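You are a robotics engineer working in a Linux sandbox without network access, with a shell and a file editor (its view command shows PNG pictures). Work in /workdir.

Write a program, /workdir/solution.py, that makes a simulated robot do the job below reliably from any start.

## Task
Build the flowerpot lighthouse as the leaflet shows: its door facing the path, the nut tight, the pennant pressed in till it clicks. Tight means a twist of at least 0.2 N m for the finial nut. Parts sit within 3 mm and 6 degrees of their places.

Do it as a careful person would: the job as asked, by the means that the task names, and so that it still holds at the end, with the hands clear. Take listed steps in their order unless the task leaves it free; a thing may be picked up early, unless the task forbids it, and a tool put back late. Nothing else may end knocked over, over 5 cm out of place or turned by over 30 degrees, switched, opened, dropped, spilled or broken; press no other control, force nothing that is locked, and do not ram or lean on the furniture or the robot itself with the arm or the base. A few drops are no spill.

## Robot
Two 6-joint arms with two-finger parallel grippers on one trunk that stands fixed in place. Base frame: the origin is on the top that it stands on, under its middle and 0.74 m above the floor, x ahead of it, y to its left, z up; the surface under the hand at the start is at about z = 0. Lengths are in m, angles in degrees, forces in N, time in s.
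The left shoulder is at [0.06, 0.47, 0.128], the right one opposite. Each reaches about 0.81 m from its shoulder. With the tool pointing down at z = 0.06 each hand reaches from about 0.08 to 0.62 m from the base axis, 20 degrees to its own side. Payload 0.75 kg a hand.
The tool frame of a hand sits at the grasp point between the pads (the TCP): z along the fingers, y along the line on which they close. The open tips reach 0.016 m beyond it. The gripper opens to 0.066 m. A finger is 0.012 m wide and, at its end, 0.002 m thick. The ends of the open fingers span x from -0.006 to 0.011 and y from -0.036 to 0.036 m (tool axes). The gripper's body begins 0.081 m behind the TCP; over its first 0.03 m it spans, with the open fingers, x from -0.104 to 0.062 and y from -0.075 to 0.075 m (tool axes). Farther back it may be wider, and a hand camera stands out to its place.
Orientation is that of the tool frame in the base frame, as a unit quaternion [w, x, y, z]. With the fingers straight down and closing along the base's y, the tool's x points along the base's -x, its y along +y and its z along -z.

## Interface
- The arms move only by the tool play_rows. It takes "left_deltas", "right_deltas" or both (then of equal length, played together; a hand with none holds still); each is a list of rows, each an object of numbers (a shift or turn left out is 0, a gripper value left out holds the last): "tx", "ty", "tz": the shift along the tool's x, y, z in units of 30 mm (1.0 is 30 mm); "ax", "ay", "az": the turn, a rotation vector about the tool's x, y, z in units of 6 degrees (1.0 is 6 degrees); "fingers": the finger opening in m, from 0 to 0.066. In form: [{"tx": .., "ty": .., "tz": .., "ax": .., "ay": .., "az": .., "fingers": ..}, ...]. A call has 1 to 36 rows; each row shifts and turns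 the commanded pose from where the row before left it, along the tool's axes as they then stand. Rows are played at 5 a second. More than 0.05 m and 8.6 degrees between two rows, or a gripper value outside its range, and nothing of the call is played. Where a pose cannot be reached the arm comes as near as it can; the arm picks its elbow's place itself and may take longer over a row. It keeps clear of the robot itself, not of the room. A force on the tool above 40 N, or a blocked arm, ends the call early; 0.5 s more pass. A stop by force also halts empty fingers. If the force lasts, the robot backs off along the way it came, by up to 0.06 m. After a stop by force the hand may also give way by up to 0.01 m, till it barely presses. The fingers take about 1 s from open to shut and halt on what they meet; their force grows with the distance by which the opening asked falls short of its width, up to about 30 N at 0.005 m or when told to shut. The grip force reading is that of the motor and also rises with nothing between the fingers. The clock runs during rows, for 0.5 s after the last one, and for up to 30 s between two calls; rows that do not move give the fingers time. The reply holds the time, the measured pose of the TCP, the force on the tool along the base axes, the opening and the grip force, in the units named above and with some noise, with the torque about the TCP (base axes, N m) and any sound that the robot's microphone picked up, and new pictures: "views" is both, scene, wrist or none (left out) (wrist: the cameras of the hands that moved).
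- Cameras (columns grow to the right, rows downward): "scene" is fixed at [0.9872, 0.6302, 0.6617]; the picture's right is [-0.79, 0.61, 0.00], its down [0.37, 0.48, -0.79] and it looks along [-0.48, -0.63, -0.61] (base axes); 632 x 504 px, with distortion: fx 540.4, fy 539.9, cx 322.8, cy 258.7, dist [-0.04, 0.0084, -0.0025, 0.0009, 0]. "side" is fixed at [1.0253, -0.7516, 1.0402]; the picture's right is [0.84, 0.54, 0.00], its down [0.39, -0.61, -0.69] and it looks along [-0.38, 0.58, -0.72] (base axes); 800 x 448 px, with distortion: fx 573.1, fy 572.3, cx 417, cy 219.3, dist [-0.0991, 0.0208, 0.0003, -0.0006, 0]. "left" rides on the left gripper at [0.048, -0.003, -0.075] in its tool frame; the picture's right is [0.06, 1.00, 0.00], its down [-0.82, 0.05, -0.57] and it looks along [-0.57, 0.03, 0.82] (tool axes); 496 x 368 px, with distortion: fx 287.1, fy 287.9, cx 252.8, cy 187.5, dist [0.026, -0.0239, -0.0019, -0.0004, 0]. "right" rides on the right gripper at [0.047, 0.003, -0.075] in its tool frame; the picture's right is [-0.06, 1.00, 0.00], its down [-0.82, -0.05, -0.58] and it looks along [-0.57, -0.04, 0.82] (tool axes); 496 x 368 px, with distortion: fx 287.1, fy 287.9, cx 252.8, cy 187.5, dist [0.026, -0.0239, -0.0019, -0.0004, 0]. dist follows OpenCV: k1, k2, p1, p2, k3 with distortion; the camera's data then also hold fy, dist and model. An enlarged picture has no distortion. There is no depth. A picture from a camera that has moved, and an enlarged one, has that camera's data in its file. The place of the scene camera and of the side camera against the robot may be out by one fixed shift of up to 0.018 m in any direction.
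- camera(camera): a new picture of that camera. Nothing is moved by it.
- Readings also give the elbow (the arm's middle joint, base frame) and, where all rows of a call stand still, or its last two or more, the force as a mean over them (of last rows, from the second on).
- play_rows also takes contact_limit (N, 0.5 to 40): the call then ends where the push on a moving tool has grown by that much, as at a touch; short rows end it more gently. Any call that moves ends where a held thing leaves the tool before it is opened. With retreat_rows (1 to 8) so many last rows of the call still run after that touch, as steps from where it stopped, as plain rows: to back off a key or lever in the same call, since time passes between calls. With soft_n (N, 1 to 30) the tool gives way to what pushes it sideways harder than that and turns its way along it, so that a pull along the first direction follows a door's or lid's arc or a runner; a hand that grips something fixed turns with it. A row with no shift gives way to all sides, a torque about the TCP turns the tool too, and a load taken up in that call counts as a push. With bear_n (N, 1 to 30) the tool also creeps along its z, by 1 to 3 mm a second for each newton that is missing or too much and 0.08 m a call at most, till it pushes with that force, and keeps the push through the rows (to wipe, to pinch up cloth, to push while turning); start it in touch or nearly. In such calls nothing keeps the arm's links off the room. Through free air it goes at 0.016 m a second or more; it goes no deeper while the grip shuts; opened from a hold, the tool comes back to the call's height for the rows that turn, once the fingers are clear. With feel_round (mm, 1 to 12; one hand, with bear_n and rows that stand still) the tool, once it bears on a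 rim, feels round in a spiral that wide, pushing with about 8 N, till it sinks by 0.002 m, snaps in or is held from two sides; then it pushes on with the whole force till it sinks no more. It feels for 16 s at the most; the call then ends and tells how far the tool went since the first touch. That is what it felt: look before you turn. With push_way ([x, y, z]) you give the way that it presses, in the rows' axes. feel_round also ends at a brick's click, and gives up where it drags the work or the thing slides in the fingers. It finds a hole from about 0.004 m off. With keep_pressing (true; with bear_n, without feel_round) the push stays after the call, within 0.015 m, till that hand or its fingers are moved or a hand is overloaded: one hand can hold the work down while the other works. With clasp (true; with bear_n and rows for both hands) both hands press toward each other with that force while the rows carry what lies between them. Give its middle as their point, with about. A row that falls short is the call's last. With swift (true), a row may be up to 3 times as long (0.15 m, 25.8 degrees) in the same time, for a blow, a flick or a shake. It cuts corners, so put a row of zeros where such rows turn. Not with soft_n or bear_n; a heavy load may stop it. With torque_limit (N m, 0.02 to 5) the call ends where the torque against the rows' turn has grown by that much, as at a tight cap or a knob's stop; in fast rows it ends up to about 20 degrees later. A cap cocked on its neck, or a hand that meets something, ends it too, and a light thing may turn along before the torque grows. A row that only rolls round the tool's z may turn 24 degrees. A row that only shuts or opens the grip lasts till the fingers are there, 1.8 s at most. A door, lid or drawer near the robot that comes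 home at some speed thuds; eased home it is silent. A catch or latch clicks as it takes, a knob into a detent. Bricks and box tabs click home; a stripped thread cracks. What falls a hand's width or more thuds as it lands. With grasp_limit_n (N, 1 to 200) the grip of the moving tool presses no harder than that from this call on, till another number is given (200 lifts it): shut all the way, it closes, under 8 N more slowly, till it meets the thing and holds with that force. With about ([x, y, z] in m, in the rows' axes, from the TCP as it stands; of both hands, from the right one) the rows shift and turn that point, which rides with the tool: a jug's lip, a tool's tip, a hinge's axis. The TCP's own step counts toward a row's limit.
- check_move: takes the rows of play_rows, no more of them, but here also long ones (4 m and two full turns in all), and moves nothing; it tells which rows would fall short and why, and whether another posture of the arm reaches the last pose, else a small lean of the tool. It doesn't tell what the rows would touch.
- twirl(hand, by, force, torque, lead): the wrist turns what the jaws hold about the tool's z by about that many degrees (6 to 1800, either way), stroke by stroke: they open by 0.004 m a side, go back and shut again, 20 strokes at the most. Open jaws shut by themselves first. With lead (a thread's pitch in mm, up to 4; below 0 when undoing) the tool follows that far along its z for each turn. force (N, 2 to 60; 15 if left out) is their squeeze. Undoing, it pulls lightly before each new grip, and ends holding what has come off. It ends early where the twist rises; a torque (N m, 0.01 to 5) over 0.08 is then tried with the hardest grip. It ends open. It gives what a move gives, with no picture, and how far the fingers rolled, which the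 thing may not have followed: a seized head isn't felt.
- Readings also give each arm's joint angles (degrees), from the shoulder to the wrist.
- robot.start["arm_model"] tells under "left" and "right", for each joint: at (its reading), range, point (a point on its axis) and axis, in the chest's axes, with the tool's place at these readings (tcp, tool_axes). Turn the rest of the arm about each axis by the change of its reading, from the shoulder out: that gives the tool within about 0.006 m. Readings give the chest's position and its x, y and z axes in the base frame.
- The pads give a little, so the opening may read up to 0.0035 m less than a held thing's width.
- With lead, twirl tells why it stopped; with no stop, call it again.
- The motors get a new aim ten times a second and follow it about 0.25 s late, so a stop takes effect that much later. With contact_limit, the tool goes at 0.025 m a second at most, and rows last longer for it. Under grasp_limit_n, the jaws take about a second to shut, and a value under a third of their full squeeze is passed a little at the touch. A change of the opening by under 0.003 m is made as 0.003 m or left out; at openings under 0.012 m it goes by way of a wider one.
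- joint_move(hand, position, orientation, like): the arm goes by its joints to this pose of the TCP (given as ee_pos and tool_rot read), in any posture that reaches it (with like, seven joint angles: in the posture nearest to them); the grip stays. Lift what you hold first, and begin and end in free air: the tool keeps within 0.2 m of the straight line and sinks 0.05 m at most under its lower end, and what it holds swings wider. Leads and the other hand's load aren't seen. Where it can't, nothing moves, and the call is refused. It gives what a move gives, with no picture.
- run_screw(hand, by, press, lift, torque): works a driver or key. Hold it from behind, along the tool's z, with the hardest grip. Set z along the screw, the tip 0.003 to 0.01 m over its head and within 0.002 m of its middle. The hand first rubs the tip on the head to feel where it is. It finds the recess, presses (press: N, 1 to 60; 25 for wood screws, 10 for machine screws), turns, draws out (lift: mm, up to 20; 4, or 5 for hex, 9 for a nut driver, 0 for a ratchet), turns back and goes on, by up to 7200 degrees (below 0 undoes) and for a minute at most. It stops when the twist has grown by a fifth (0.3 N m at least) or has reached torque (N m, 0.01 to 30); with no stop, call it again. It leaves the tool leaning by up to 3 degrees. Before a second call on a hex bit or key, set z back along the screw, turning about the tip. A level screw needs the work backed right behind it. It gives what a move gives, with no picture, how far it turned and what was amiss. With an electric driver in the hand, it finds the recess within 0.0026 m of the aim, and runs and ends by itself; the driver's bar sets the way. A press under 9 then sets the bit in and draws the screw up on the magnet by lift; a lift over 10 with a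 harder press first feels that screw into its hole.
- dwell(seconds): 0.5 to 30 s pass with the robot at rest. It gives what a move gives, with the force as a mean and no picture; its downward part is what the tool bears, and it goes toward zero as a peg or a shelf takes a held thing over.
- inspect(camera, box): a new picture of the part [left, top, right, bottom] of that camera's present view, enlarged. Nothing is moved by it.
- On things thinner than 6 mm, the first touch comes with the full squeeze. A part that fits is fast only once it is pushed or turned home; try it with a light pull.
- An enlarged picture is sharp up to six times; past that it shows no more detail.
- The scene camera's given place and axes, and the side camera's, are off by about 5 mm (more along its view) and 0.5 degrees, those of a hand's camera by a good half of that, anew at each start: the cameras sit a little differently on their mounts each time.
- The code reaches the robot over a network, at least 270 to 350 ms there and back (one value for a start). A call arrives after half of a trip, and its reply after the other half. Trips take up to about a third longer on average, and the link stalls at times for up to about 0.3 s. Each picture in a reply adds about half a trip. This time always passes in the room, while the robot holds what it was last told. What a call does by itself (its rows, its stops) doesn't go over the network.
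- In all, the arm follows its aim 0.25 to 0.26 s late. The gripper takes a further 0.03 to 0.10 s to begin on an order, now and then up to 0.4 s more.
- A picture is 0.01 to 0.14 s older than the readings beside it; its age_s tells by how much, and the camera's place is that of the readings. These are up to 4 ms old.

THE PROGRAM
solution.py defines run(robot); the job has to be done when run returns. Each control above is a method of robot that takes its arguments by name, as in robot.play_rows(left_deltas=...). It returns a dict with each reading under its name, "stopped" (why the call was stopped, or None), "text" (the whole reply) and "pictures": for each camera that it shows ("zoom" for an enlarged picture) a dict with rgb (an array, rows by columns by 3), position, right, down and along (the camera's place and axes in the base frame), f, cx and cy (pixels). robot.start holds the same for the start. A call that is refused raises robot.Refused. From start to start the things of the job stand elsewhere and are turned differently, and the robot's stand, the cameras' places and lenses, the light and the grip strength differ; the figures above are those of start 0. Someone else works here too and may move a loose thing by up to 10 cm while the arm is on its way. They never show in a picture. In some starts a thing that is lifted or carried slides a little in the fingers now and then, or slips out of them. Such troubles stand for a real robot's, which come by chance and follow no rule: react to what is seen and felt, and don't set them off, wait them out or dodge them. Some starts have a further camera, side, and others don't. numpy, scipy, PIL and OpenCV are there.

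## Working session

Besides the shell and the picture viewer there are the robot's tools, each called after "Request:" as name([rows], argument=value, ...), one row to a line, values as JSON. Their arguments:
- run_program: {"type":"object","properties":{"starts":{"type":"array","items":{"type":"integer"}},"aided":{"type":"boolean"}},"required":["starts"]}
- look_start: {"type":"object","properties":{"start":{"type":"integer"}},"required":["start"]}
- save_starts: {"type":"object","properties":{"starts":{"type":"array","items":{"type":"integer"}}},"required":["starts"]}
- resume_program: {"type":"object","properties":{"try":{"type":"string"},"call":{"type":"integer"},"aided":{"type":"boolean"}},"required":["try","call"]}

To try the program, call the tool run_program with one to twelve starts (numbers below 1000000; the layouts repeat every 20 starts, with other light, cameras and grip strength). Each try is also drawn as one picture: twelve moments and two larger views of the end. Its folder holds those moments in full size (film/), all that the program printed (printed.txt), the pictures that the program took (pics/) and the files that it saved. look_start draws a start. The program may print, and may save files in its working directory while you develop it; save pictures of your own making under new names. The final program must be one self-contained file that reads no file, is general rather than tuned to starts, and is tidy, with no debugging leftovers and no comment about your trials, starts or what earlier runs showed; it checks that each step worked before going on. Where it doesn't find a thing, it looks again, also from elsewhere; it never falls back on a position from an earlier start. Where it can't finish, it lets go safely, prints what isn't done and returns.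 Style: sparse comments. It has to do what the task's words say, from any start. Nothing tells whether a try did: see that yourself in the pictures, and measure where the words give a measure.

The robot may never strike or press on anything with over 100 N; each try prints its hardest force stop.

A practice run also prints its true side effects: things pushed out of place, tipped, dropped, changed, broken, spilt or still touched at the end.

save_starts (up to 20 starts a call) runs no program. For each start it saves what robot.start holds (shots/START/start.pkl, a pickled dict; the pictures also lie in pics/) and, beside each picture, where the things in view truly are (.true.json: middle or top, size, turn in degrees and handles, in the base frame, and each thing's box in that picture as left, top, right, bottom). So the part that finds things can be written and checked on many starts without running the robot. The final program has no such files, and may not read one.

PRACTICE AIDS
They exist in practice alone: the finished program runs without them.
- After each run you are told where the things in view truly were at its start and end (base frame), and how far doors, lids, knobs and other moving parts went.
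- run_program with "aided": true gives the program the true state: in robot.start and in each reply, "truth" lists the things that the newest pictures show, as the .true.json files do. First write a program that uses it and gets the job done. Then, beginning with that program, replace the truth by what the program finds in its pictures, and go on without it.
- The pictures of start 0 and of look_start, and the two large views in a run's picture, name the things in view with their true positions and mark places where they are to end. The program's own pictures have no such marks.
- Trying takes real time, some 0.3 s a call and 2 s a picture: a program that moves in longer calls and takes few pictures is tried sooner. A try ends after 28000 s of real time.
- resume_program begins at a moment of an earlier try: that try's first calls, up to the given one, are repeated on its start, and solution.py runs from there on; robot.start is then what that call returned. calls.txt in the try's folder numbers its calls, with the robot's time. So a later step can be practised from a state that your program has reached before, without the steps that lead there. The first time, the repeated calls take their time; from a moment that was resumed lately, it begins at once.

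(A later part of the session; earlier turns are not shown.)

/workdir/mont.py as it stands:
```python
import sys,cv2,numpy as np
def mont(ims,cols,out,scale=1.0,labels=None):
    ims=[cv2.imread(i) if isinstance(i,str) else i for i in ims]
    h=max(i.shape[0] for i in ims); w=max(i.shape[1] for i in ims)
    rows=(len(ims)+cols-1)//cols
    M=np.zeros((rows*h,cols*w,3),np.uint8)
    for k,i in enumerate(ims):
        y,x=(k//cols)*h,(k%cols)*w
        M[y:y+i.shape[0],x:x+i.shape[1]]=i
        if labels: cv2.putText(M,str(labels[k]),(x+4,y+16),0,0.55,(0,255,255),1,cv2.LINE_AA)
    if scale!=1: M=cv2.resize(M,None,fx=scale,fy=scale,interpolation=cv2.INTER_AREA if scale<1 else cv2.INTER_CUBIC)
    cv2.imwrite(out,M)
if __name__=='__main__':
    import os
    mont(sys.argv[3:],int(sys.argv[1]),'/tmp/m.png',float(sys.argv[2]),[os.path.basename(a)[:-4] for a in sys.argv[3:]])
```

```bash
cd /workdir && cat src/f_survey.py src/g_plan.py
```

```text
# ---------------------------------------------------------------- finding everything

TABLE, BEHIND = ((0.2, 0.78), (-0.6, 0.55)), ((0.1, 0.4), (-0.3, 0.3))
PARTS = ("large", "medium", "small", "saucer", "roof", "hut", "tree", "bead", "nut", "pennant", "spacer", "spacer",
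         "tube")
SURE = 0.56


def around(point, radius):
    return tuple((max(x - radius, low), min(x + radius, high)) for x, (low, high) in zip(point, TABLE))


class Survey(Room):
    """Finds the things, and by them the true places of the cameras and the errors of the arms."""

    def survey(self):
        self.things, self.lost = [], []
        views = [self.panorama(name).frozen() for name in self.cameras]
        bases = [self.best("base", [view], TABLE)[1] for view in views]
        for view, base in zip(views, bases):
            view.camera.pose = shifted(view.camera.pose, np.mean([b.middle for b in bases], 0) - base.middle)
        for name in ("base", "board", "board", "leaflet", "rack", *PARTS):
            score, thing = self.best(name, views, BEHIND if name == "leaflet" else TABLE)
            self.things.append(thing)
            if name in PARTS and score < SURE:
                self.lost.append(self.things.pop())
            if name in ("board", "rack", PARTS[-1]):
                self.adjust(views)
        self.things += self.clutter(views)
        SURVEYED(self, views)  # DEV
        for arm in self.arms:
            self.park(arm)
        looks = {arm: self.learn(arm) for arm in self.arms}
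        near = [view for arm in self.arms for _, view in looks[arm]]
        for thing in self.named(*PARTS):
            if quality(thing, near, self.things) < SURE:
                self.things.remove(thing)
                again = self.best(thing.name, views + near, around(thing.middle, 0.02))
                if again[0] > quality(thing, views + near, self.things):
                    thing.pose = again[1].pose
                self.things.append(thing)
        self.adjust(views + near)
        for arm in self.arms:
            doubts = [fit(self.landmarks, [view], {view.camera: spread(8, 3)}, self.things, (3, 2))[view.camera]
                      for _, view in looks[arm]]
            arm.sightings = [(q, view.camera.pose, doubt) for (q, view), doubt in zip(looks[arm], doubts)]
            arm.calibrate()
        SURVEYED(self, views + near)  # DEV

    def best(self, name, views, area):
        found = search(name, views, area, self.things)
        say("   search", name, np.round([f[0] for f in found], 2).tolist())  # DEV
        return found[0] if found else (0, Frame(np.eye(4), SHAPES[name], name))

    def adjust(self, views):
        """Fits the cameras and all things to each other."""
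        means = {self.cameras[name]: camera_pose(lens) for name, lens in self.lenses.items()}
        things = [t for t in self.things if t.name not in ("leaflet", "clutter")]
        for reaches in ((8, 6, 4, 3), (4, 3, 2)):
            free = {thing: spread(15, 5) * (FLAT / [1, 1, 2, 1, 1, 1] if lay_flat(thing, things) else 1)
                    for thing in things}
            fit(things, views, free | {view.camera: spread(10, 0.5 if view.camera in means else 2) for view in views},
                self.things, reaches, means)

    def clutter(self, views):
        """Heaps on the table that are no part of the job."""
        spots = grid((0.2, 0.64), (-0.45, 0.7), 0.01, 0.015)
        seen = np.array([view.unhidden(spots - UP * 0.014, self.things) & view.unhidden(spots, self.things)
                         for view in views])
        bare = np.array([sum(view.read(4, LAYER[paint], *view.project(spots).T) for paint in ("table", "white")) > 0.85
                         for view in views])
        heap = (seen.any(0) & ~(seen & bare).any(0)).astype(np.uint8).reshape(len(np.unique(spots[:, 0])), -1)
        count, labels = cv2.connectedComponents(cv2.morphologyEx(heap, cv2.MORPH_OPEN, np.ones((5, 5))))
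        heaps = [spots[labels.ravel() == k] * [1, 1, 0] for k in range(1, count)]
        return [Frame(np.eye(4), Shape(Block(np.vstack([p, p + UP * 0.035]) / MM, "cloth")), "clutter") for p in heaps]

    def review(self, point, radius=0.14):
        """Checks the things round a point against fresh pictures, and looks for those that have moved."""
        views = self.watch(point, radius)
        fit(self.family(self.base), views, {self.base: spread(1, 2) * FLAT}, self.things)
        for thing in self.named("base", *PARTS):
            if thing in self.things and (not thing.parent or thing.name in ("tree", "hut", "pennant")):
                edges, count = match([thing], views, self.things)
                colour = tint(thing, views, self.things)
                REVIEWED(self, thing, views, edges, colour, count)  # DEV
                strict = thing is self.doubted or thing is self.base and count > 150
                if count > 30 and (edges < (0.55 if strict else 0.4) or colour < 0.33):
                    self.find(thing)

    def outlooks(self, point, size):
        """Pictures and the areas to search in them, ever wider."""
        yield self.watch(point, size + 0.03), around(point, 0.015)
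        yield self.watch(point * [1, 1, 0], 0.15), around(point, 0.13)
        for arm in self.arms:
            self.park(arm)
        views = [self.panorama(name).frozen() for name in self.cameras]
        yield views, TABLE
        for arm in sorted(self.arms, key=lambda a: a.reach(pose(p=point))):
            for q in self.postures(arm)[::7]:
                self.travel(arm, q, margin=0.04)
                if view := self.recognise(arm, spread(3, 1)):
                    yield [*views, view], TABLE
            self.park(arm)

    def guesses(self, thing):
        return [thing.pose]

    def lose(self, thing):
        family = self.family(thing)
        self.things, self.lost = [t for t in self.things if t not in family], self.lost + family
        thing.ride(None)

    def find(self, thing):
        """Looks for a thing, with all that rides on it, till it is found; else it counts as lost."""
        self.lose(thing)
        self.doubted = None
        family, guesses = [t for t in self.lost if thing in t.lineage()], self.guesses(thing)
        for views, area in self.outlooks(thing.middle, thing.shape.size):
            poses, found = [t.pose for _, t in search(thing.name, views, area, self.things)[:3]], []
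            poses += [at @ pose(rz(np.pi)) for at in poses if thing is self.base]
            for at, favour in [(at, 0.06) for at in guesses] + [(at, 0) for at in guesses + poses]:
                thing.pose = at
                if not favour:
                    locate(thing, family, views, spread(1.5, 2.5), self.things, 1)
                    if lay_flat(thing, self.things):
                        fit(family, views, {thing: spread(5, 3) * FLAT}, self.things)
                found.append((quality(thing, views, self.things + family) + favour, thing.pose))
            score, thing.pose = max(found, key=lambda f: f[0])
            FOUND(self, thing, guesses[0], score, views)  # DEV
            if score > SURE:
                self.things, self.lost = self.things + family, [t for t in self.lost if t not in family]
                return
            thing.pose = guesses[0]

    def vantage(self, point, normal):
        """An arm and a posture in which its camera looks squarely at a spot on a surface."""
        options = []
        for arm, heading, lean, distance in itertools.product(self.arms, TURNS, (10, 25, 40), (0.17, 0.22)):
            M = leaning(np.zeros(3), heading, lean * DEG)
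            eye = M @ arm.mount
            if (facing := -eye[:3, 2] @ normal) > 0.3:
                q = arm.chain.solve(shifted(M, point - carry(eye, UP * distance)))
                options.append((strain(q) / 10 - facing + distance, arm, q))
        for cost, arm, q in sorted(options, key=lambda o: o[0]):
            if cost < 1 and self.obstacles(arm, other_arm=False).clearance(arm, q, WIDE, None, 0.02) > 0.015:
                return arm, q
        raise Trouble("no camera can look there")

    def postures(self, arm):
        """Postures in free air from which the arm's camera sees much."""
        postures = []
        for _ in range(60):
            bearing = arm.sign * RNG.uniform(10, 45) * DEG
            point = arm.shoulder * [1, 1, 0] + rz(bearing) @ [RNG.uniform(0.3, 0.48), 0, RNG.uniform(0.17, 0.3)]
            q = arm.solve(leaning(point, bearing + RNG.uniform(-0.6, 0.6), RNG.uniform(0, 30) * DEG))
            if q is not None and self.obstacles(arm).clearance(arm, q, WIDE, None, 0.06) > 0.05:
                seen = carry(inv(arm.chain.tool(q) @ arm.mount), np.array([t.middle for t in self.landmarks]))
                postures.append((np.sum(norm(seen[:, :2] / [0.75, 0.55], axis=1) < seen[:, 2]), q))
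        return [q for _, q in sorted(postures, key=lambda p: -p[0])[:20]]

    def learn(self, arm):
        """Finds the errors of an arm from what its camera sees in a few postures; gives those postures and views."""
        postures, looks = self.postures(arm), []
        while postures and len(looks) < 4:
            q = postures.pop(int(np.argmax([min([norm(q - k) for k, _ in looks], default=0) for q in postures])))
            self.travel(arm, q, WIDE, 0.04)
            if view := self.recognise(arm, spread(10, 3) / (1 + len(looks) / 2)):
                arm.find_fingers()
                looks.append((arm.sightings[-1][0], view))
        if len(looks) < 4:
            raise Trouble(f"the {arm.name} camera does not recognise the table")
        self.park(arm)
        return looks

    def recognise(self, arm, sigma):
        view = arm.view()
        score = locate(arm.hand, self.landmarks, [view], sigma, self.things, 4, 0.6)
        LOG(self, "learn", arm, [view], self.landmarks, score, gap(arm.chain.tool(arm.q), arm.hand.local))  # DEV
        if score > 0.45:
            doubt = fit(self.landmarks, [view], {arm.hand: spread(8, 3)}, self.things, (3, 2))[arm.hand]
            view.frozen()
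            arm.sighted(doubt)
            return view


# ---------------------------------------------------------------- choosing grasps

GRIPS = {  # height of the pads on the part and its width there, in mm
    "large": [(54, 56)], "medium": [(46, 49)], "small": [(38, 42)], "spacer": [(26, 19), (19, 19)],
    "saucer": [(10, 58), (4, 58)], "bead": [(15, 23), (11, 23)], "tube": [(22, 38.4), (16, 38.4)],
    "roof": [(10, 50), (5, 50)], "tree": [(25, 26)], "nut": [(10, 26), (6, 26)],
    "pennant": [(17, 13), (14, 13), (20, 13), (4, 7.8)], "hut": [(18, 49), (12, 49)],
    "base": [(190, 7.8), (130, 7.8)],
}
TURNS = np.arange(36) * 10 * DEG
STANDOFF, TIGHT, BASE_LIFT = 0.05, 0.8 * MM, 0.016
Step = collections.namedtuple("Step", "name seat depth caught mouth")
Carry = collections.namedtuple("Carry", "cost arm grasp start end turn end_turn")
LYING = {"pennant": [(-0.2, 1, 0), (-0.2, -1, 0)], "hut": [(1, 0, 0), (0, 1, 0)], "tree": [(1, 0, -0.3)],
         "nut": [(1, 0, 0)]} | dict.fromkeys(("large", "medium", "small"), [(1, 0, -0.22)])
# in mm: seat on the base; travel from first engaging to the seat; how much of that shows that the part has caught;
# height of the engaging mouth on the part
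STEPS = [Step(name, *(np.array(x) * MM for x in sizes)) for name, *sizes in (
    ("tree", (-69.8, -18.2, 10.1), 12, 1.4, 0), ("hut", (71, -12, 22.2), 9, 1.4, 0),
    ("large", (0, 0, 22.8), 150, 3, 57), ("spacer", (0, 0, 84.8), 145, 3, 0), ("medium", (0, 0, 73.8), 107, 3, 49),
    ("spacer", (0, 0, 127.8), 102, 3, 0), ("small", (0, 0, 124.8), 64, 3, 41), ("saucer", (0, 0, 170.8), 59, 3, 0),
    ("bead", (0, 0, 175.3), 55, 3, 0), ("tube", (0, 0, 175.3), 55, 3, 0), ("roof", (0, 0, 204.3), 26, 3, 0),
    ("nut", (0, 0, 221.5), 8.5, 0.5, 0), ("pennant", (0, 0, 236.5), 11, 0.5, 0))]


class Grasp:
    """A way to hold a part: a hand pose in the part's frame, still free to turn about the part's axis."""

    def __init__(self, name, height, width, lean, flip, depth):
        self.name, self.height, self.width = name, height * MM, width * MM
        self.lean, self.flip = lean * DEG, flip  # DEV
        self.hand = (leaning(UP * height * MM, 0, lean * DEG) @ pose(rz(np.pi * flip))
                     @ pose(p=(-3.4 * MM, 0, -depth * MM)))
        self.cost = 0.6 * flip + 0.15 * (depth - 10) + 0.7 * ((height, width) != GRIPS[name][0])

    def at(self, M, turn):
        return M @ pose(rz(turn)) @ self.hand

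    def span(self, turn):
        return 32 * MM if self.name == "hut" and abs(np.sin(turn)) > 0.7 else self.width

    def opening(self, turn):
        spare = {"pennant": 9 * MM, "hut": 17 * MM + abs(skew(turn)) * 0.045}.get(self.name, 13 * MM)
        return min(self.span(turn) + spare, WIDE)


def skew(turn):
    return wrap(4 * turn) / 4


@functools.cache
def grasps(name):
    return [Grasp(name, *grip, lean, flip, depth) for grip in GRIPS[name] for flip in (0, 1)
            for lean in (0, 15, 30, 40, 47, 52, 56, 60, 66, 75, 90, 105, 120, 132, 144, 160) for depth in (10, 14)]


def strain(q):
    """How awkward postures are."""
    _, _, elbow, roll, bend, twist = np.moveaxis(q, -1, 0) / DEG
    over = [(50 - elbow) / 10, (22 - abs(bend)) / 10, (bend - 105) / 8, (-bend - 85) / 8, (abs(twist) - 145) / 10]
    return np.nan_to_num(np.sum(np.maximum(over, 0) ** 2, 0) + (roll / 100) ** 2, nan=np.inf)


def backed(M, distance=STANDOFF):
    return M @ pose(p=(0, 0, -distance))


class Visit:
    """The cost of a hand coming to a part that rests at a place, and lifting it, for each turn of a grasp."""

    def __init__(self, arm, grasp, place):
        self.arm, self.grasp, self.place, self.checked = arm, grasp, place, set()
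        M = grasp.at(place.at, place.turns)
        self.q = arm.chain.solve(np.array([M, backed(M, 0.02), backed(M)]
                                          + [shifted(M, UP * place.rise * share) for share in (0.25, 0.5, 1)]))
        self.cost = strain(self.q).max(0) + 0.003 * (np.ptp(self.q, axis=0) / DEG / 4).max(1) ** 2
        self.cost += 20 * M[:, 2, 2].clip(0) ** 2 + (grasp.name == "hut") * (skew(TURNS) / (11 * DEG)) ** 2
        self.cost[np.isnan(self.cost) | (grasp.name == "hut") & (np.abs(skew(TURNS)) > 25 * DEG)] = np.inf

    def check(self, k):
        self.checked.add(k)
        least, opening = 10 * MM, self.grasp.opening(self.place.turns[k])
        for n, spare in enumerate(np.array([0, 1, 4, 1, 1, 4]) * MM - self.place.slack):
            if least > TIGHT:
                least = self.place.obstacles[n > 2].clearance(self.arm, self.q[n, k], opening, None, least + spare,
                                                              TIGHT + spare) - spare
        self.cost[k] += (2 * MM / least) ** 2 if least > TIGHT else np.inf


class Place:
    """A pose of a part among the other things; the part leaves it by a rise, and slack lets the fingers brush past."""

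    def __init__(self, things, part, at, rise=0.05, slack=0):
        self.name, self.at, self.rise, self.slack, self.visits = part.name, at, rise, slack, {}
        others = [thing for thing in things if thing is not part]
        self.obstacles = Obstacles([*others, Frame(at, part.shape)]), Obstacles(others)
        self.on_base = floor_under(at[None, :3, 3], others)[0] > 0.02
        level = np.arctan2(at[2, 1], at[2, 0]) * (part.name != "hut" and abs(at[2, 2]) < 0.8)
        self.turns = TURNS + wrap(36 * level) / 36

    def visit(self, arm, grasp):
        if (arm, grasp) not in self.visits:
            self.visits[arm, grasp] = Visit(arm, grasp, self)
        return self.visits[arm, grasp]


def best_pair(start, end, between, limit):
    """The cheapest turns of a grasp at both ends of a carry; clearances are checked only as they matter."""
    while True:
        total = start.cost[:, None] + end.cost + between
        a, b = np.unravel_index(np.argmin(total), total.shape)
        if not total[a, b] < limit:
            return None
        if b not in end.checked:
            end.check(b)
        elif a not in start.checked:
            start.check(a)
        else:
            return total[a, b], start.place.turns[a], end.place.turns[b]


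def turn_costs(end):
    """What it costs that a part arrives turned about its own axis."""
    turn = np.abs(wrap(TURNS[None] - TURNS[:, None]))
    if end.name == "hut":
        return np.where((np.sin(turn) < 0.5) & (np.abs(skew(TURNS)) < 0.01), 0, np.inf)
    if end.name == "base" or end.name == "pennant" and tilt_of(end.at) > 45 * DEG:
        return np.where(turn < 0.01, 0, np.inf)
    return turn * {"large": 0.5, "pennant": 0.2}.get(end.name, 0)


def plan_carry(arms, starts, end, limit):
    """The cheapest way to carry a part to a place, or None."""
    best, options, between = None, [], turn_costs(end)
    for arm, start in itertools.product(arms, starts):
        if max(arm.reach(start.at), arm.reach(end.at)) < 0.82:
            known, new = sorted((start, end), key=lambda place: -len(place.visits))
            for grasp in grasps(end.name):
                if (bound := grasp.cost + known.visit(arm, grasp).cost.min()) < limit:
                    options.append((bound + new.visit(arm, grasp).cost.min(), arm, grasp, start))
    for bound, arm, grasp, start in sorted(options, key=lambda o: o[0]):
        if bound < limit and (pair := best_pair(start.visit(arm, grasp), end.visit(arm, grasp), between,
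                                                limit - grasp.cost)):
            best = Carry(pair[0] + grasp.cost, arm, grasp, start, end, *pair[1:])
            limit = best.cost - 0.15
    return best


def places(things, part, slack=0):
    """Where a part is now; one that lies and has two like ends may be taken either way round."""
    base = next(thing for thing in things if thing.name == "base")
    on_rod = part is not base and norm((part.middle - base.middle)[:2]) < 0.015
    poses = [part.pose] + [flipped(part)] * bool(part.name in TWO_ENDED and tilt_of(part.pose) > 45 * DEG)
    skin = carry(part.pose, part.shape.skin(3 * MM)[0])
    sunk = np.clip(-min([skin[:, 2].min()] + [t.distance(skin).min() for t in things if t.name == "board"]), 0, 2 * MM)
    return [Place(things, part, shifted(at, UP * sunk), max(0.25 - at[2, 3], 0.03) if on_rod else 0.05, slack)
            for at in poses]


def seat_place(things, part, base, step):
    return Place(things, part, base @ pose(p=step.seat), step.depth + step.mouth + 0.02)


def stations(arms, things, part, goal, ups):
    """Free places to put a part down at, for a new grasp or the other hand; the handiest first."""
    spots, radius = grid((0.3, 0.66), (-0.42, 0.42), 0.015), norm(part.shape.box[1, :2])
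    others = [thing for thing in things if thing is not part]
    floors = np.array([floor_under(spots + rz(a) @ (radius + 4 * MM, 0, 0), others) for a in np.arange(8) * np.pi / 4])
    spots[:, 2] = floors[0]
    room = np.min([t.distance(spots + UP * 0.02) if t.name != "base" else
                   norm((spots[:, None] - carry(t.pose, FITTINGS))[..., :2], axis=2).min(1) - 5 * MM
                   for t in others if t.name != "board"], 0) - radius
    cost = 0.5 * norm(spots - part.middle, axis=1) + (0.03 / room.clip(1e-3, 0.12)) ** 2
    for point in (part.middle, goal.at[:3, 3]):
        reach = np.array([norm((spots - arm.shoulder)[:, :2], axis=1) for arm in arms])
        strains = np.maximum(np.abs(reach - 0.5) - 0.1, 0) ** 2 * 200
        cost += (strains + [[max(arm.reach(pose(p=point)) - 0.6, 0) ** 2 * 200] for arm in arms]).min(0)
    cost[(np.ptp(floors, axis=0) > 0) | (room < 0.012)] = np.inf
    rests = [rz(turn) @ swing(unit(np.array(up, float)), UP) for up in ups
             for turn in TURNS[:36 if up[2] < 1 else 18 if part.name == "hut" else 1:3]]
    for _ in range(14 if len(rests) < 12 else 6):
        if np.isfinite(cost.min()):
            spot = spots[np.argmin(cost)]
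            cost += 3 * np.exp(-norm(spots - spot, axis=1) ** 2 / 0.03 ** 2)
            for R in rests:
                yield Place(things, part, pose(R, spot + lowest(part.shape, R)))


def plan_part(arms, things, part, goal, slack=0):
    """The first carry on a part's way to its goal; that may lead to a station. None if it cannot be taken."""
    starts, nearer = places(things, part, slack), None
    best = plan_carry(arms, starts, goal, 25)
    limit = (best.cost if best else 40) - (8 if part.name == "tree" else 4)
    for ups in ([UP] * (part.name != "pennant"), LYING.get(part.name, [])):
        for station in stations(arms, things, part, goal, ups) if limit > 1 else ():
            if limit > 1 and (first := plan_carry(arms, starts, station, limit)):
                nearer = nearer or first
                if second := plan_carry(arms, [station], goal, limit - first.cost):
                    best, limit = first, first.cost + second.cost - 1
                    say("   via", np.round(station.at[:3, 3], 2), round(tilt_of(station.at) / DEG), first.cost, second.arm.name, second.cost)  # DEV
        limit -= 3
    if best or nearer or slack > 4 * MM:
        return best or nearer
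    say("   slack")  # DEV
    return plan_part(arms, things, part, goal, slack + 1.5 * MM)


def plan_return(things, part, plan):
    """A place and a turn of the grasp for leaving a part that could not be delivered."""
    if part.name != "pennant" and plan.start.on_base:
        for place in stations([plan.arm], things, part, plan.start, [UP]):
            visit = place.visit(plan.arm, plan.grasp)
            if pair := best_pair(visit, visit, np.where(np.eye(36), 0, np.inf), 12):
                return place, pair[1]
    return plan.start, plan.turn


def plan_stroke(arms, choices, things, part, angle):
    """The grasp that turns a part on the rod farthest toward an angle."""
    place, options = Place(things, part, part.pose, 3 * MM), []
    steps = int(np.sign(angle)) * np.arange(min(int(abs(angle) / (10 * DEG)) + 2, 12))
    for arm, grasp in itertools.product(arms, choices):
        visit = place.visit(arm, grasp)
        for k in np.flatnonzero(visit.cost < 6):
            run = (k + steps) % 36
            smooth = (visit.cost[run[1:]] < 6) & (np.abs(np.diff(visit.q[0, run], axis=0)).max(1) < 35 * DEG)
            over_flag = part.name == "pennant" and grasp.hand[2, 2] < -0.1 and np.cos(place.turns[k]) < -0.5
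            options += [(2 * grasp.cost + 8 * over_flag + visit.cost[run[:n + 1]].max() - n, visit, run[:n + 1])
                        for n in range(1, np.cumprod(smooth).sum() + 1)]

    @functools.cache
    def free(visit, k):
        opening = visit.grasp.opening(0)
        return all(place.obstacles[1].clearance(visit.arm, q, opening, None, 3 * MM, 2 * MM) > 2 * MM
                   for q in visit.q[:3, k])

    for _, visit, run in sorted(options, key=lambda o: o[0]):
        if all(free(visit, k) for k in run):
            if run[0] not in visit.checked:
                visit.check(run[0])
            if visit.cost[run[0]] < np.inf:
                return visit.arm, visit.grasp, place.turns[run[0]], steps[len(run) - 1] * 10 * DEG
    raise Trouble(f"no hand can turn the {part.name}")


def pressing(pennant, heading, height):
    """The hand pose that has the groove between the shut fingers level over the pennant's mast."""
    top = carry(pennant.pose, UP * pennant.shape.box[1, 2])
    return leaning(top + UP * height, heading, 78 * DEG) @ pose(p=(-11.3 * MM, 0, -MM))


def plan_press(arms, pennant):
    options = [(strain(arm.chain.solve(pressing(pennant, heading, 0))) + abs(wrap(heading - arm.bearing(pennant.middle))),
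                arm, heading) for arm in arms for heading in TURNS]
    return min(options, key=lambda o: o[0])[1:]


def base_clearance(things, at, lifted=0):
    """How far the rim of the base's plate stays from the other things."""
    rim = carry(at, PLATE_RIM) + UP * lifted
    return min(t.distance(rim).min() + 0.01 * (t.name == "board") for t in things
               if t.lineage()[-1].name != "base" and not (lifted and t.name == "board"))


def base_way(start, end):
    turn = wrap(yaw_of(end) - yaw_of(start))
    return [pose(rz(yaw_of(start) + turn * t), start[:3, 3] + (end - start)[:3, 3] * t + UP * BASE_LIFT)
            for t in eased(max(abs(turn) / (3 * DEG), norm((end - start)[:3, 3]) / (6 * MM)))]


def plan_base_carry(arms, things, base, end):
    way, rest = base_way(base.pose, end)[::2], [t for t in things if t.lineage()[-1] is not base]
    if min(base_clearance(things, at, MM) for at in way) > 4 * MM:
        start, end = (Place(rest, base, at, 2 * BASE_LIFT) for at in (base.pose, end))
        for arm in sorted(arms, key=lambda a: a.reach(base.pose)):
            if plan := plan_carry([arm], [start], end, 8):
                postures = arm.chain.solve(np.array([plan.grasp.at(at, plan.turn) for at in way]))
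                if (np.abs(np.diff(postures, axis=0)).max(initial=0) < 30 * DEG and strain(postures).max() < 10
                        and min(start.obstacles[1].clearance(arm, q, 0.01) for q in postures) > 2 * MM):
                    return plan


def plan_base(arms, things, base, todo):
    """The carry that brings the base to where the remaining (step, part) are easiest; None if it may stay."""
    here, rest = base.pose, [t for t in things if t.lineage()[-1] is not base]
    riders = [t for t in things if t.parent is base]

    def guess(at):
        cost = 0
        for step, part in todo:
            arm, seat = min(arms, key=lambda a: a.reach(part.pose)), at @ pose(p=step.seat)
            behind = unit((seat - at)[:2, 3]) @ unit(at[:2, 3] - arm.shoulder[:2] * [1, 1.5])
            cost += 100 * max(arm.reach(at) - 0.58, 0) ** 2 + 4 * max(behind - 0.1, 0) * bool(step.seat[0])
        return cost

    def trial(at, limit):
        cost, stood = 0, [*rest, Frame(at, base.shape, "base"), *(Frame(at @ t.local, t.shape) for t in riders)]
        for step, part in todo:
            if step.name in ("tree", "hut", "large", "saucer") and cost < limit:
                seat = seat_place(stood, part, at, step)
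                if plan := plan_carry(arms, starts[part], seat, min(5, limit - cost)):
                    cost += plan.cost
                else:
                    plan = limit - cost > 5 and plan_carry(arms, [seat], seat, min(18, 2 * (limit - cost - 5)))
                    cost += 5 + plan.cost / 2 if plan else 14
                stood = [t for t in stood if t is not part] + [Frame(at @ pose(p=step.seat), part.shape)]
        return cost

    starts = {part: places(things, part) for _, part in todo}
    best, least, options = None, guess(here) + trial(here, np.inf) - 2.5, []
    front = max(carry(here, PLATE_RIM)[:, 0].max(), 0.68)
    for shift, turn in itertools.product(grid((-0.12, 0.031), (-0.09, 0.121), 0.015), np.arange(-100, 101, 10) * DEG):
        at = pose(rz(yaw_of(here) + turn), (here[:3, 3] + shift) * [1, 1, 0])
        if (cost := guess(at) + 0.7 * abs(turn) + 5 * norm(shift)) < least and carry(at, PLATE_RIM)[:, 0].max() < front:
            if (clear := base_clearance(things, at)) > 0.016:
                options.append((cost + (0.016 / min(clear, 0.04)) ** 3, at, np.r_[shift / 0.03, turn / 0.25]))
    order, moves = (np.array([option[k] for option in options]) for k in (0, 2))
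    for _ in range(min(40, len(options))):
        k = np.argmin(order)
        cost, at, _ = options[k]
        order += 2 * np.exp(-np.sum((moves - moves[k]) ** 2, 1))
        order[k] = np.inf
        if cost < least and (cost := cost + trial(at, least - cost)) < least:
            if (plan := plan_base_carry(arms, things, base, at)) and cost + plan.cost / 2 < least:
                best, least = plan, cost + plan.cost / 2 - 0.5
    return best
```

```bash
cd /workdir && cat dev/sub.py dev/mock.py dev/load.py dev/full.py dev/noside.py l.sh && wc -l dev/harness.py && cat dev/harness.py
```

```text
def sub(p,*pairs):
    s=open(p).read()
    for a,b in pairs:
        assert s.count(a)==1,(p,a,s.count(a)); s=s.replace(a,b)
    open(p,'w').write(s)
__name__='x'; exec(open('/workdir/dev/dry.py').read())
os.makedirs('/tmp/mock',exist_ok=True); os.chdir('/tmp/mock')
class Mock:
    class Refused(Exception): pass
    def __init__(s,start): s.start=start; s.rep=dict(start,text=""); s.B=None; s.cmd={}; s.m={}; s.t=0
    def out(s,arm,q):
        s.cmd[arm.name]=q; m=s.m.get(arm.name,q)+SAG*arm.nominal.weight(q)-arm.push@arm.nominal.jacobian(q)[:3]/STIFFNESS
        s.rep.update({arm.name+'_joint angles':np.insert(m/DEG,2,0),arm.name+'_ee_pos':arm.nominal.tool(m)[:3,3],arm.name+'_ft_force':-arm.push,'stopped':None,'clock':s.t,'heard':'snap' if arm.push[2]<-14 else ''}); return dict(s.rep)
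    def play_rows(s,**k):
        arm=s.B.arms['right_deltas' in k]; q=s.cmd.get(arm.name,arm.aim); M=arm.nominal.tool(q); rows=k[arm.name+'_deltas']; s.t+=0.9+0.2*len(rows)
        for r in rows:
            d=np.array([r[x] for x in('tx','ty','tz','ax','ay','az')])
            if norm(d[:3])>0.05/0.03 or norm(d[3:])>8.6/6: raise s.Refused(str(d))
            M=M@pose(rot(d[3:]*6*DEG),d[:3]*0.03); q=arm.nominal.refine(M,q,4); s.m[arm.name]=np.clip(s.m.get(arm.name,q),q-SLACK,q+SLACK)
            if 'fingers' in r:
                f=r['fingers']; tip=carry(arm.hand.pose,np.array([[0.0034,0,0.012]]))
                if f==0 and (near:=[t for t in s.B.named('base',*PARTS) if t.distance(tip)[0]<0.006 or t is s.B.todo[0][1] and norm(t.middle-tip)<0.035]):
                    g=s.B.plan.grasp; f=0.0232 if g.name=='nut' else g.span(s.B.plan.turn)
                s.rep[arm.name+'_opening']=f
        nut=s.B.named('nut')[0]
        if nut.parent is s.B.base and 0.02<s.rep[arm.name+'_opening']<0.027 and len(rows)>5 and 'nut'==s.B.todo[0][1].name:
            if s.B.offset(nut)[2]>0: nut.local=shifted(nut.local,-UP*0.0003)
            else: s.rep[arm.name+'_opening']+=0.0007
        return s.out(arm,q)
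    def joint_move(s,hand,position,orientation,like):
        arm=s.B.arms[hand=='right']; return s.out(arm,arm.nominal.refine(pose(Rotation.from_quat(np.roll(orientation,-1)).as_matrix(),position),np.delete(like,2)*DEG,6))
def mock_observe(self,arm,point,loose,radius=0):
    p=arm.held
    if p and p.name in('nut','pennant') and norm(self.offset(p)[:2])<0.003 and self.offset(p)[2]<0.0067: p.pose=shifted(p.pose,UP*(0.0067-self.offset(p)[2]))
    return [type('V',(),{'frozen':lambda s:s})()]
Builder.observe=mock_observe; Builder.review=lambda *a:None; Builder.watch=lambda *a:[]
calls=[0]
def find_door(pot,views,others): calls[0]+=1; return calls[0]!=3
JOINTS=CHECK=lambda *a:None
for s in map(int,sys.argv[1:]):
    M=Mock(pickle.load(open(f'/workdir/shots/{s}/start.pkl','rb'))); PX[0]=Proxy(M); B=M.B=Builder(PX[0]); calls[0]=0
    def survey(): 
        B.things=layout(s).things
        for a in B.arms: B.park(a)
    B.survey=survey; LOGF[0]=open(f'log{s}.txt','w'); t0=time.process_time()
    try: B.build()
    except Exception: print(traceback.format_exc()[-700:])
    print(s,'left',[p.name for _,p in B.todo],'clock',round(M.t),'calls',PX[0].n,'cpu',round(time.process_time()-t0),flush=True)
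import os,glob
os.environ['OMP_NUM_THREADS']=os.environ['OPENBLAS_NUM_THREADS']='1'
for _f in sorted(glob.glob('/workdir/src/*.py'))+['/workdir/dev/harness.py','/workdir/dev/tools.py']: exec(compile(open(_f).read(),_f,'exec'))
LOGF[0]=sys.stdout
def offline(path):
    class R: start={}
    PX[0]=Proxy(R()); return RESTORE(path)
LIMIT=dict(picks=5,troubles=5)
def limited():
    picks=collections.Counter(); pick,recover=Builder.pick,Builder.recover
    def p(s,part,plan):
        picks[part]+=1
        if picks[part]>LIMIT['picks']: raise RuntimeError('dev limit: picks')
        pick(s,part,plan)
    def r(s):
        picks['t']+=1
        if picks['t']>LIMIT['troubles']: raise RuntimeError('dev limit: troubles')
        recover(s)
    Builder.pick,Builder.recover=p,r
def dev_main(robot): limited(); real_run(robot)
LIMIT=dict(picks=5,troubles=5)
def limited():
    picks=collections.Counter(); pick,recover=Builder.pick,Builder.recover
    def p(s,part,plan):
        picks[part]+=1
        if picks[part]>LIMIT['picks']: raise RuntimeError('dev limit: picks')
        pick(s,part,plan)
    def r(s):
        picks['t']+=1
        if picks['t']>LIMIT['troubles']: raise RuntimeError('dev limit: troubles')
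        recover(s)
    Builder.pick,Builder.recover=p,r
def dev_main(robot): limited(); real_run(robot)

def dev_main(robot):
    robot.start=dict(robot.start); robot.start['pictures']={k:v for k,v in robot.start['pictures'].items() if k!='side'}
    limited(); real_run(robot)
#!/bin/bash
# l.sh run [grep -v pattern] : compact log
grep -v "checkp" /workdir/runs/$1*/log.txt | grep -v "${2:-observe}" | sed 's/array//g; s/[()]//g; s/  */ /g; s/\[ /[/g; s/ \]/]/g; s/\(\.[0-9][0-9]\)[0-9]\{4,\}/\1/g; s/\.,/,/g; s/\.0,/,/g' | cut -c1-${3:-170}
112 dev/harness.py


# ================================================================ DEV harness
import pickle,time,os,sys,traceback,glob
np.set_printoptions(precision=1,suppress=True,linewidth=200,legacy="1.25")
NAMES={'lighthouse base':'base','large tower pot':'large','medium tower pot':'medium','small tower pot':'small','wooden spacer':'spacer','gallery saucer':'saucer','lamp bead':'bead','lantern tube':'tube','lantern roof':'roof','toy hut':'hut','toy tree':'tree','finial nut':'nut','blue pennant':'pennant','ware board':'board','leaflet':'leaflet'}
class Proxy:
    def __init__(s,r,n=0): s.r,s.n,s.start,s.clock,s.truth,s.last=r,n,r.start,0,{},None; s.take(r.start)
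    def take(s,rep):
        s.clock=rep.get('clock',s.clock); s.last=rep if 'left_moment' in rep else s.last
        if rep.get('truth'): s.truth=rep['truth']
    def __getattr__(s,k):
        f=getattr(s.r,k)
        if k=='Refused': return f
        def g(**kw):
            rep=f(**kw); s.n+=1; s.take(rep)
            snd=[l for l in rep.get('text','').split('\n') if not l.startswith(('clock','left_','right_','chest','left joints','right joints','truth')) and k not in('camera','inspect')]
            if snd or rep.get('stopped'): say('   !!',[l[:200] for l in snd][:3],rep.get('stopped'))
            return rep
        return g
PX=[None]; LOGF=[None]; NPIC=[0]
def say(*a):
    if LOGF[0] is None: LOGF[0]=open('log.txt','a')
    p=PX[0]; print('[%d %.0fs]'%((p.n,p.clock) if p else (0,0)),*a,file=LOGF[0],flush=True)
def dev_overlay(view,things,others=(),size=None):
    im=view.rgb[:,:,::-1].copy(); g=np.clip(110/im.mean(),1,2.2); im=(255*(im/255.)**(1/g**0.8)).astype(np.uint8)
    for t in things:
        p,n=view.outline(t,[*things,*others],120)
        for u in view.project(p): cv2.circle(im,tuple(int(x*16) for x in u),14,(0,255,0) if t.name!='finger' else (255,0,255),-1,cv2.LINE_AA,4)
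    return cv2.resize(im,None,fx=400/im.shape[0],fy=400/im.shape[0],interpolation=cv2.INTER_AREA)
def dev_save(tag,views,things,others=()):
    os.makedirs('dbg',exist_ok=True); im=np.hstack([dev_overlay(v,things,others) for v in views]); NPIC[0]+=1
    name='%04d_%s'%(PX[0].n if PX[0] else NPIC[0],tag); cv2.putText(im,name,(4,16),0,0.55,(0,255,255),1,cv2.LINE_AA); cv2.imwrite('dbg/'+name+'.jpg',im)
def LOG(room,tag,arm,views,things,score,d):
    sc={t.name:round(float(s),2) for t,s in score.items()} if isinstance(score,dict) else round(float(score),2)
    say('  ',tag,arm.name if arm else '',sc,'moved',d/spread(1,1))
    dev_save(tag,views,list(dict.fromkeys([*things,*(room.named('base') if room else []),*(arm.fingers.values() if arm else [])])),room.things if room else ())
def JOINTS(arm,aim,way,goal,learn):
    with open('joints.txt','a') as f: print(arm.sign,learn,int(arm.held is not None),*np.r_[aim,way,goal,arm.q,arm.aim,arm.force,arm.moment,arm.push].round(6),file=f)
class Pk(pickle.Pickler):
    def persistent_id(s,o):
        if isinstance(o,Proxy): return ('robot',)
        if isinstance(o,type) and globals().get(o.__name__) is o and o.__module__==Proxy.__module__: return ('class',o.__name__)
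        if isinstance(o,Place): return ('none',)
        if isinstance(o,Shape):
            for k,v in SHAPES.items():
                if v is o: return ('SHAPES',k)
            for k,v in LINKS.items():
                if v is o: return ('LINKS',k)
            for k,v in FINGERS.items():
                if v is o: return ('FINGERS',k)
            if o is PALM: return ('class','PALM')
class Up(pickle.Unpickler):
    def persistent_load(s,p): return None if p[0]=='none' else PX[0] if p[0]=='robot' else globals()[p[1]] if p[0]=='class' else globals()[p[0]][p[1]]
def CHECK(state,label):
    with open('ck_%04d_%s.pkl'%(PX[0].n,label),'wb') as f: Pk(f,2).dump(state)
    say('== checkpoint',label)
def RESTORE(path):
    PX[0].n=int(os.path.basename(path)[3:7]); B=Up(open(path,'rb')).load(); B.__dict__.setdefault('doubted',None)
    return B
def true_things(T):
    out=[]
    for t in T:
        if t['name'] in NAMES and 'size' in t and not any(norm(np.array(t['centre'])-o.t['centre'])<1e-6 for o in out) and abs(t['centre'][1])<0.6:
            n=NAMES[t['name']]; s=SHAPES[n]; R=rz(t['yaw']*DEG); c=np.array(t['centre'],float)-UP*0.0005
            f=Frame(pose(R,c-R@s.middle),s,n); f.t=t; out.append(f)
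    return out
def aided_survey(room):
    T=list(PX[0].start['truth'])
    for a in room.arms: room.travel(a,a.solve(leaning(a.shoulder*[1,1,0]+[0.27,0,0.3],0,10*DEG)),WIDE)
    wide=[]
    for p in((0.52,-0.28,0.02),(0.52,0,0.08),(0.52,0.27,0.02)):
        for n in room.cameras: wide.append(room.zoom(n,np.array(p),0.2)); T+=PX[0].truth
    th=room.things=true_things(T)
    big=room.named('base','board'); up=[t for t in th if t.t['tilt']==0 and t.name not in('tube','board','base','leaflet')]
    m0={c:c.pose for c in room.cameras.values()}|{t:t.pose for t in th}
    for c in room.cameras.values(): say('cam',locate(c,big+up,[v for v in wide if v.camera is c],spread(10,0.4),rounds=3,enough=0.6))
    fr={c:spread(15,0.6) for c in room.cameras.values()}|{t:np.r_[[1*MM]*2,.3*MM,1e-4,1e-4,1*DEG] for t in big+up}
    fit(big+up,wide,fr,means=m0); fit(big+up,wide,fr,means=m0)
    for t in th:
        if t.t['tilt']>0:
            views=room.watch(np.array(t.t['centre']),0.05); best=None; cen=np.array(t.t['centre'])
            for a in np.arange(0,360,30)*DEG:
              for sp in ((0,) if t.name not in('pennant',) else (90,-90)):
                R=rot(np.array([np.cos(a),np.sin(a),0])*t.t['tilt']*DEG)@rz(t.t['yaw']*DEG if t.name!='pennant' else a+(sp+90)*DEG)
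                t.pose=pose(R,cen-R@t.shape.middle); hunt(t,[t],views,spread(2,8),th,200); fit([t],views,{t:spread(2,8)},th); s=match([t],views,th)[0]
                if best is None or s>best[0]: best=s,t.pose
            t.pose=best[1]
    say('things',[(t.name,round(match([t],wide,th)[0],2)) for t in th]); dev_save('survey',wide[:3],th); dev_save('survey2',wide[3:],th)
def TRUE(name):
    T=[t for t in PX[0].truth if NAMES.get(t['name'])==name and 'size' in t]
    return [(np.array(t['centre'])*1000,t['yaw'],t['tilt']) for t in T]
def REVIEWED(room,thing,views,edges,colour,count):
    with open('review.txt','a') as f: print(PX[0].n,thing.name,round(edges,2),round(colour,2),count,file=f)
    if count>30 and (edges<(0.55 if thing is room.doubted or thing is room.base and count>150 else 0.4) or colour<0.33): say('   ALARM',thing.name,round(edges,2),round(colour,2),count); dev_save('alarm',views,[thing],room.things)
def FOUND(room,thing,was,score,views):
    say('   find',thing.name,round(score,2),thing.middle/MM,round(tilt_of(thing.pose)/DEG),'was',carry(was,thing.shape.middle)/MM,TRUE(thing.name)); dev_save('find',views,[t for t in room.lost if thing in t.lineage()],room.things)
real_run=run
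def run(robot):
    PX[0]=Proxy(robot); t0=time.process_time()
    try: dev_main(PX[0])
    except Exception: say(traceback.format_exc()); print(traceback.format_exc()[-600:])
    print('cpu',time.process_time()-t0)
def SURVEYED(room,views):
    say('surveyed',[(t.name,round(quality(t,views,room.things),2),round(tilt_of(t.pose)/DEG)) for t in room.things],'lost',[t.name for t in room.lost])
    if PX[0] and len(views)<3:
        os.makedirs('dbg',exist_ok=True)
        for k,v in enumerate(views):
            im=v.rgb[:,:,::-1].copy()
            for t in room.things:
                for u in v.project(v.outline(t,room.things)[0]): cv2.circle(im,tuple(int(x) for x in u),1,(0,255,0),-1)
            cv2.imwrite('dbg/%04d_survey%d.jpg'%(PX[0].n,k),im)
```

```bash
cd /workdir && ls runs | tail -14; ls dev; for r in runs/039_*; do echo $r $(grep -m1 surveyed $r/log.txt | grep -o "clutter" | wc -l); done; ls runs/039_start115/dbg | head -3; python3 mont.py 2 0.42 runs/039_start115/dbg/*survey0.jpg runs/039_start100/dbg/*survey0.jpg runs/039_start112/dbg/*survey0.jpg runs/039_start119/dbg/*survey0.jpg
```

```text
037_start7
037_start8
039_start100
039_start103
039_start105
039_start109
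039_start112
039_start113
039_start115
039_start116
039_start117
039_start119
040_start100
041_start7
colours.py
data.py
dims.json
dims0.py
dry.py
e1.py
e10.py
e11.py
e12.py
e13.py
e2.py
e3.py
e4.py
e5.py
e6.py
e7.py
e8.py
e9.py
errfit.py
fitdims.py
full.py
gather.py
grip.py
grip2.py
harness.py
kin0.py
load.py
mc.py
mkref.py
mock.py
noside.py
rec.py
replay.py
rnd.py
steps.py
sub.py
tools.py
top.py
tsurvey.py
txt.py
why.py
why2.py
wrist.pkl
wristcal.py
runs/039_start100 1
runs/039_start103 4
runs/039_start105 2
runs/039_start109 0
runs/039_start112 2
runs/039_start113 2
runs/039_start115 2
runs/039_start116 1
runs/039_start117 5
runs/039_start119 3
0009_survey0.jpg
0013_learn.jpg
0015_fingers.jpg
```

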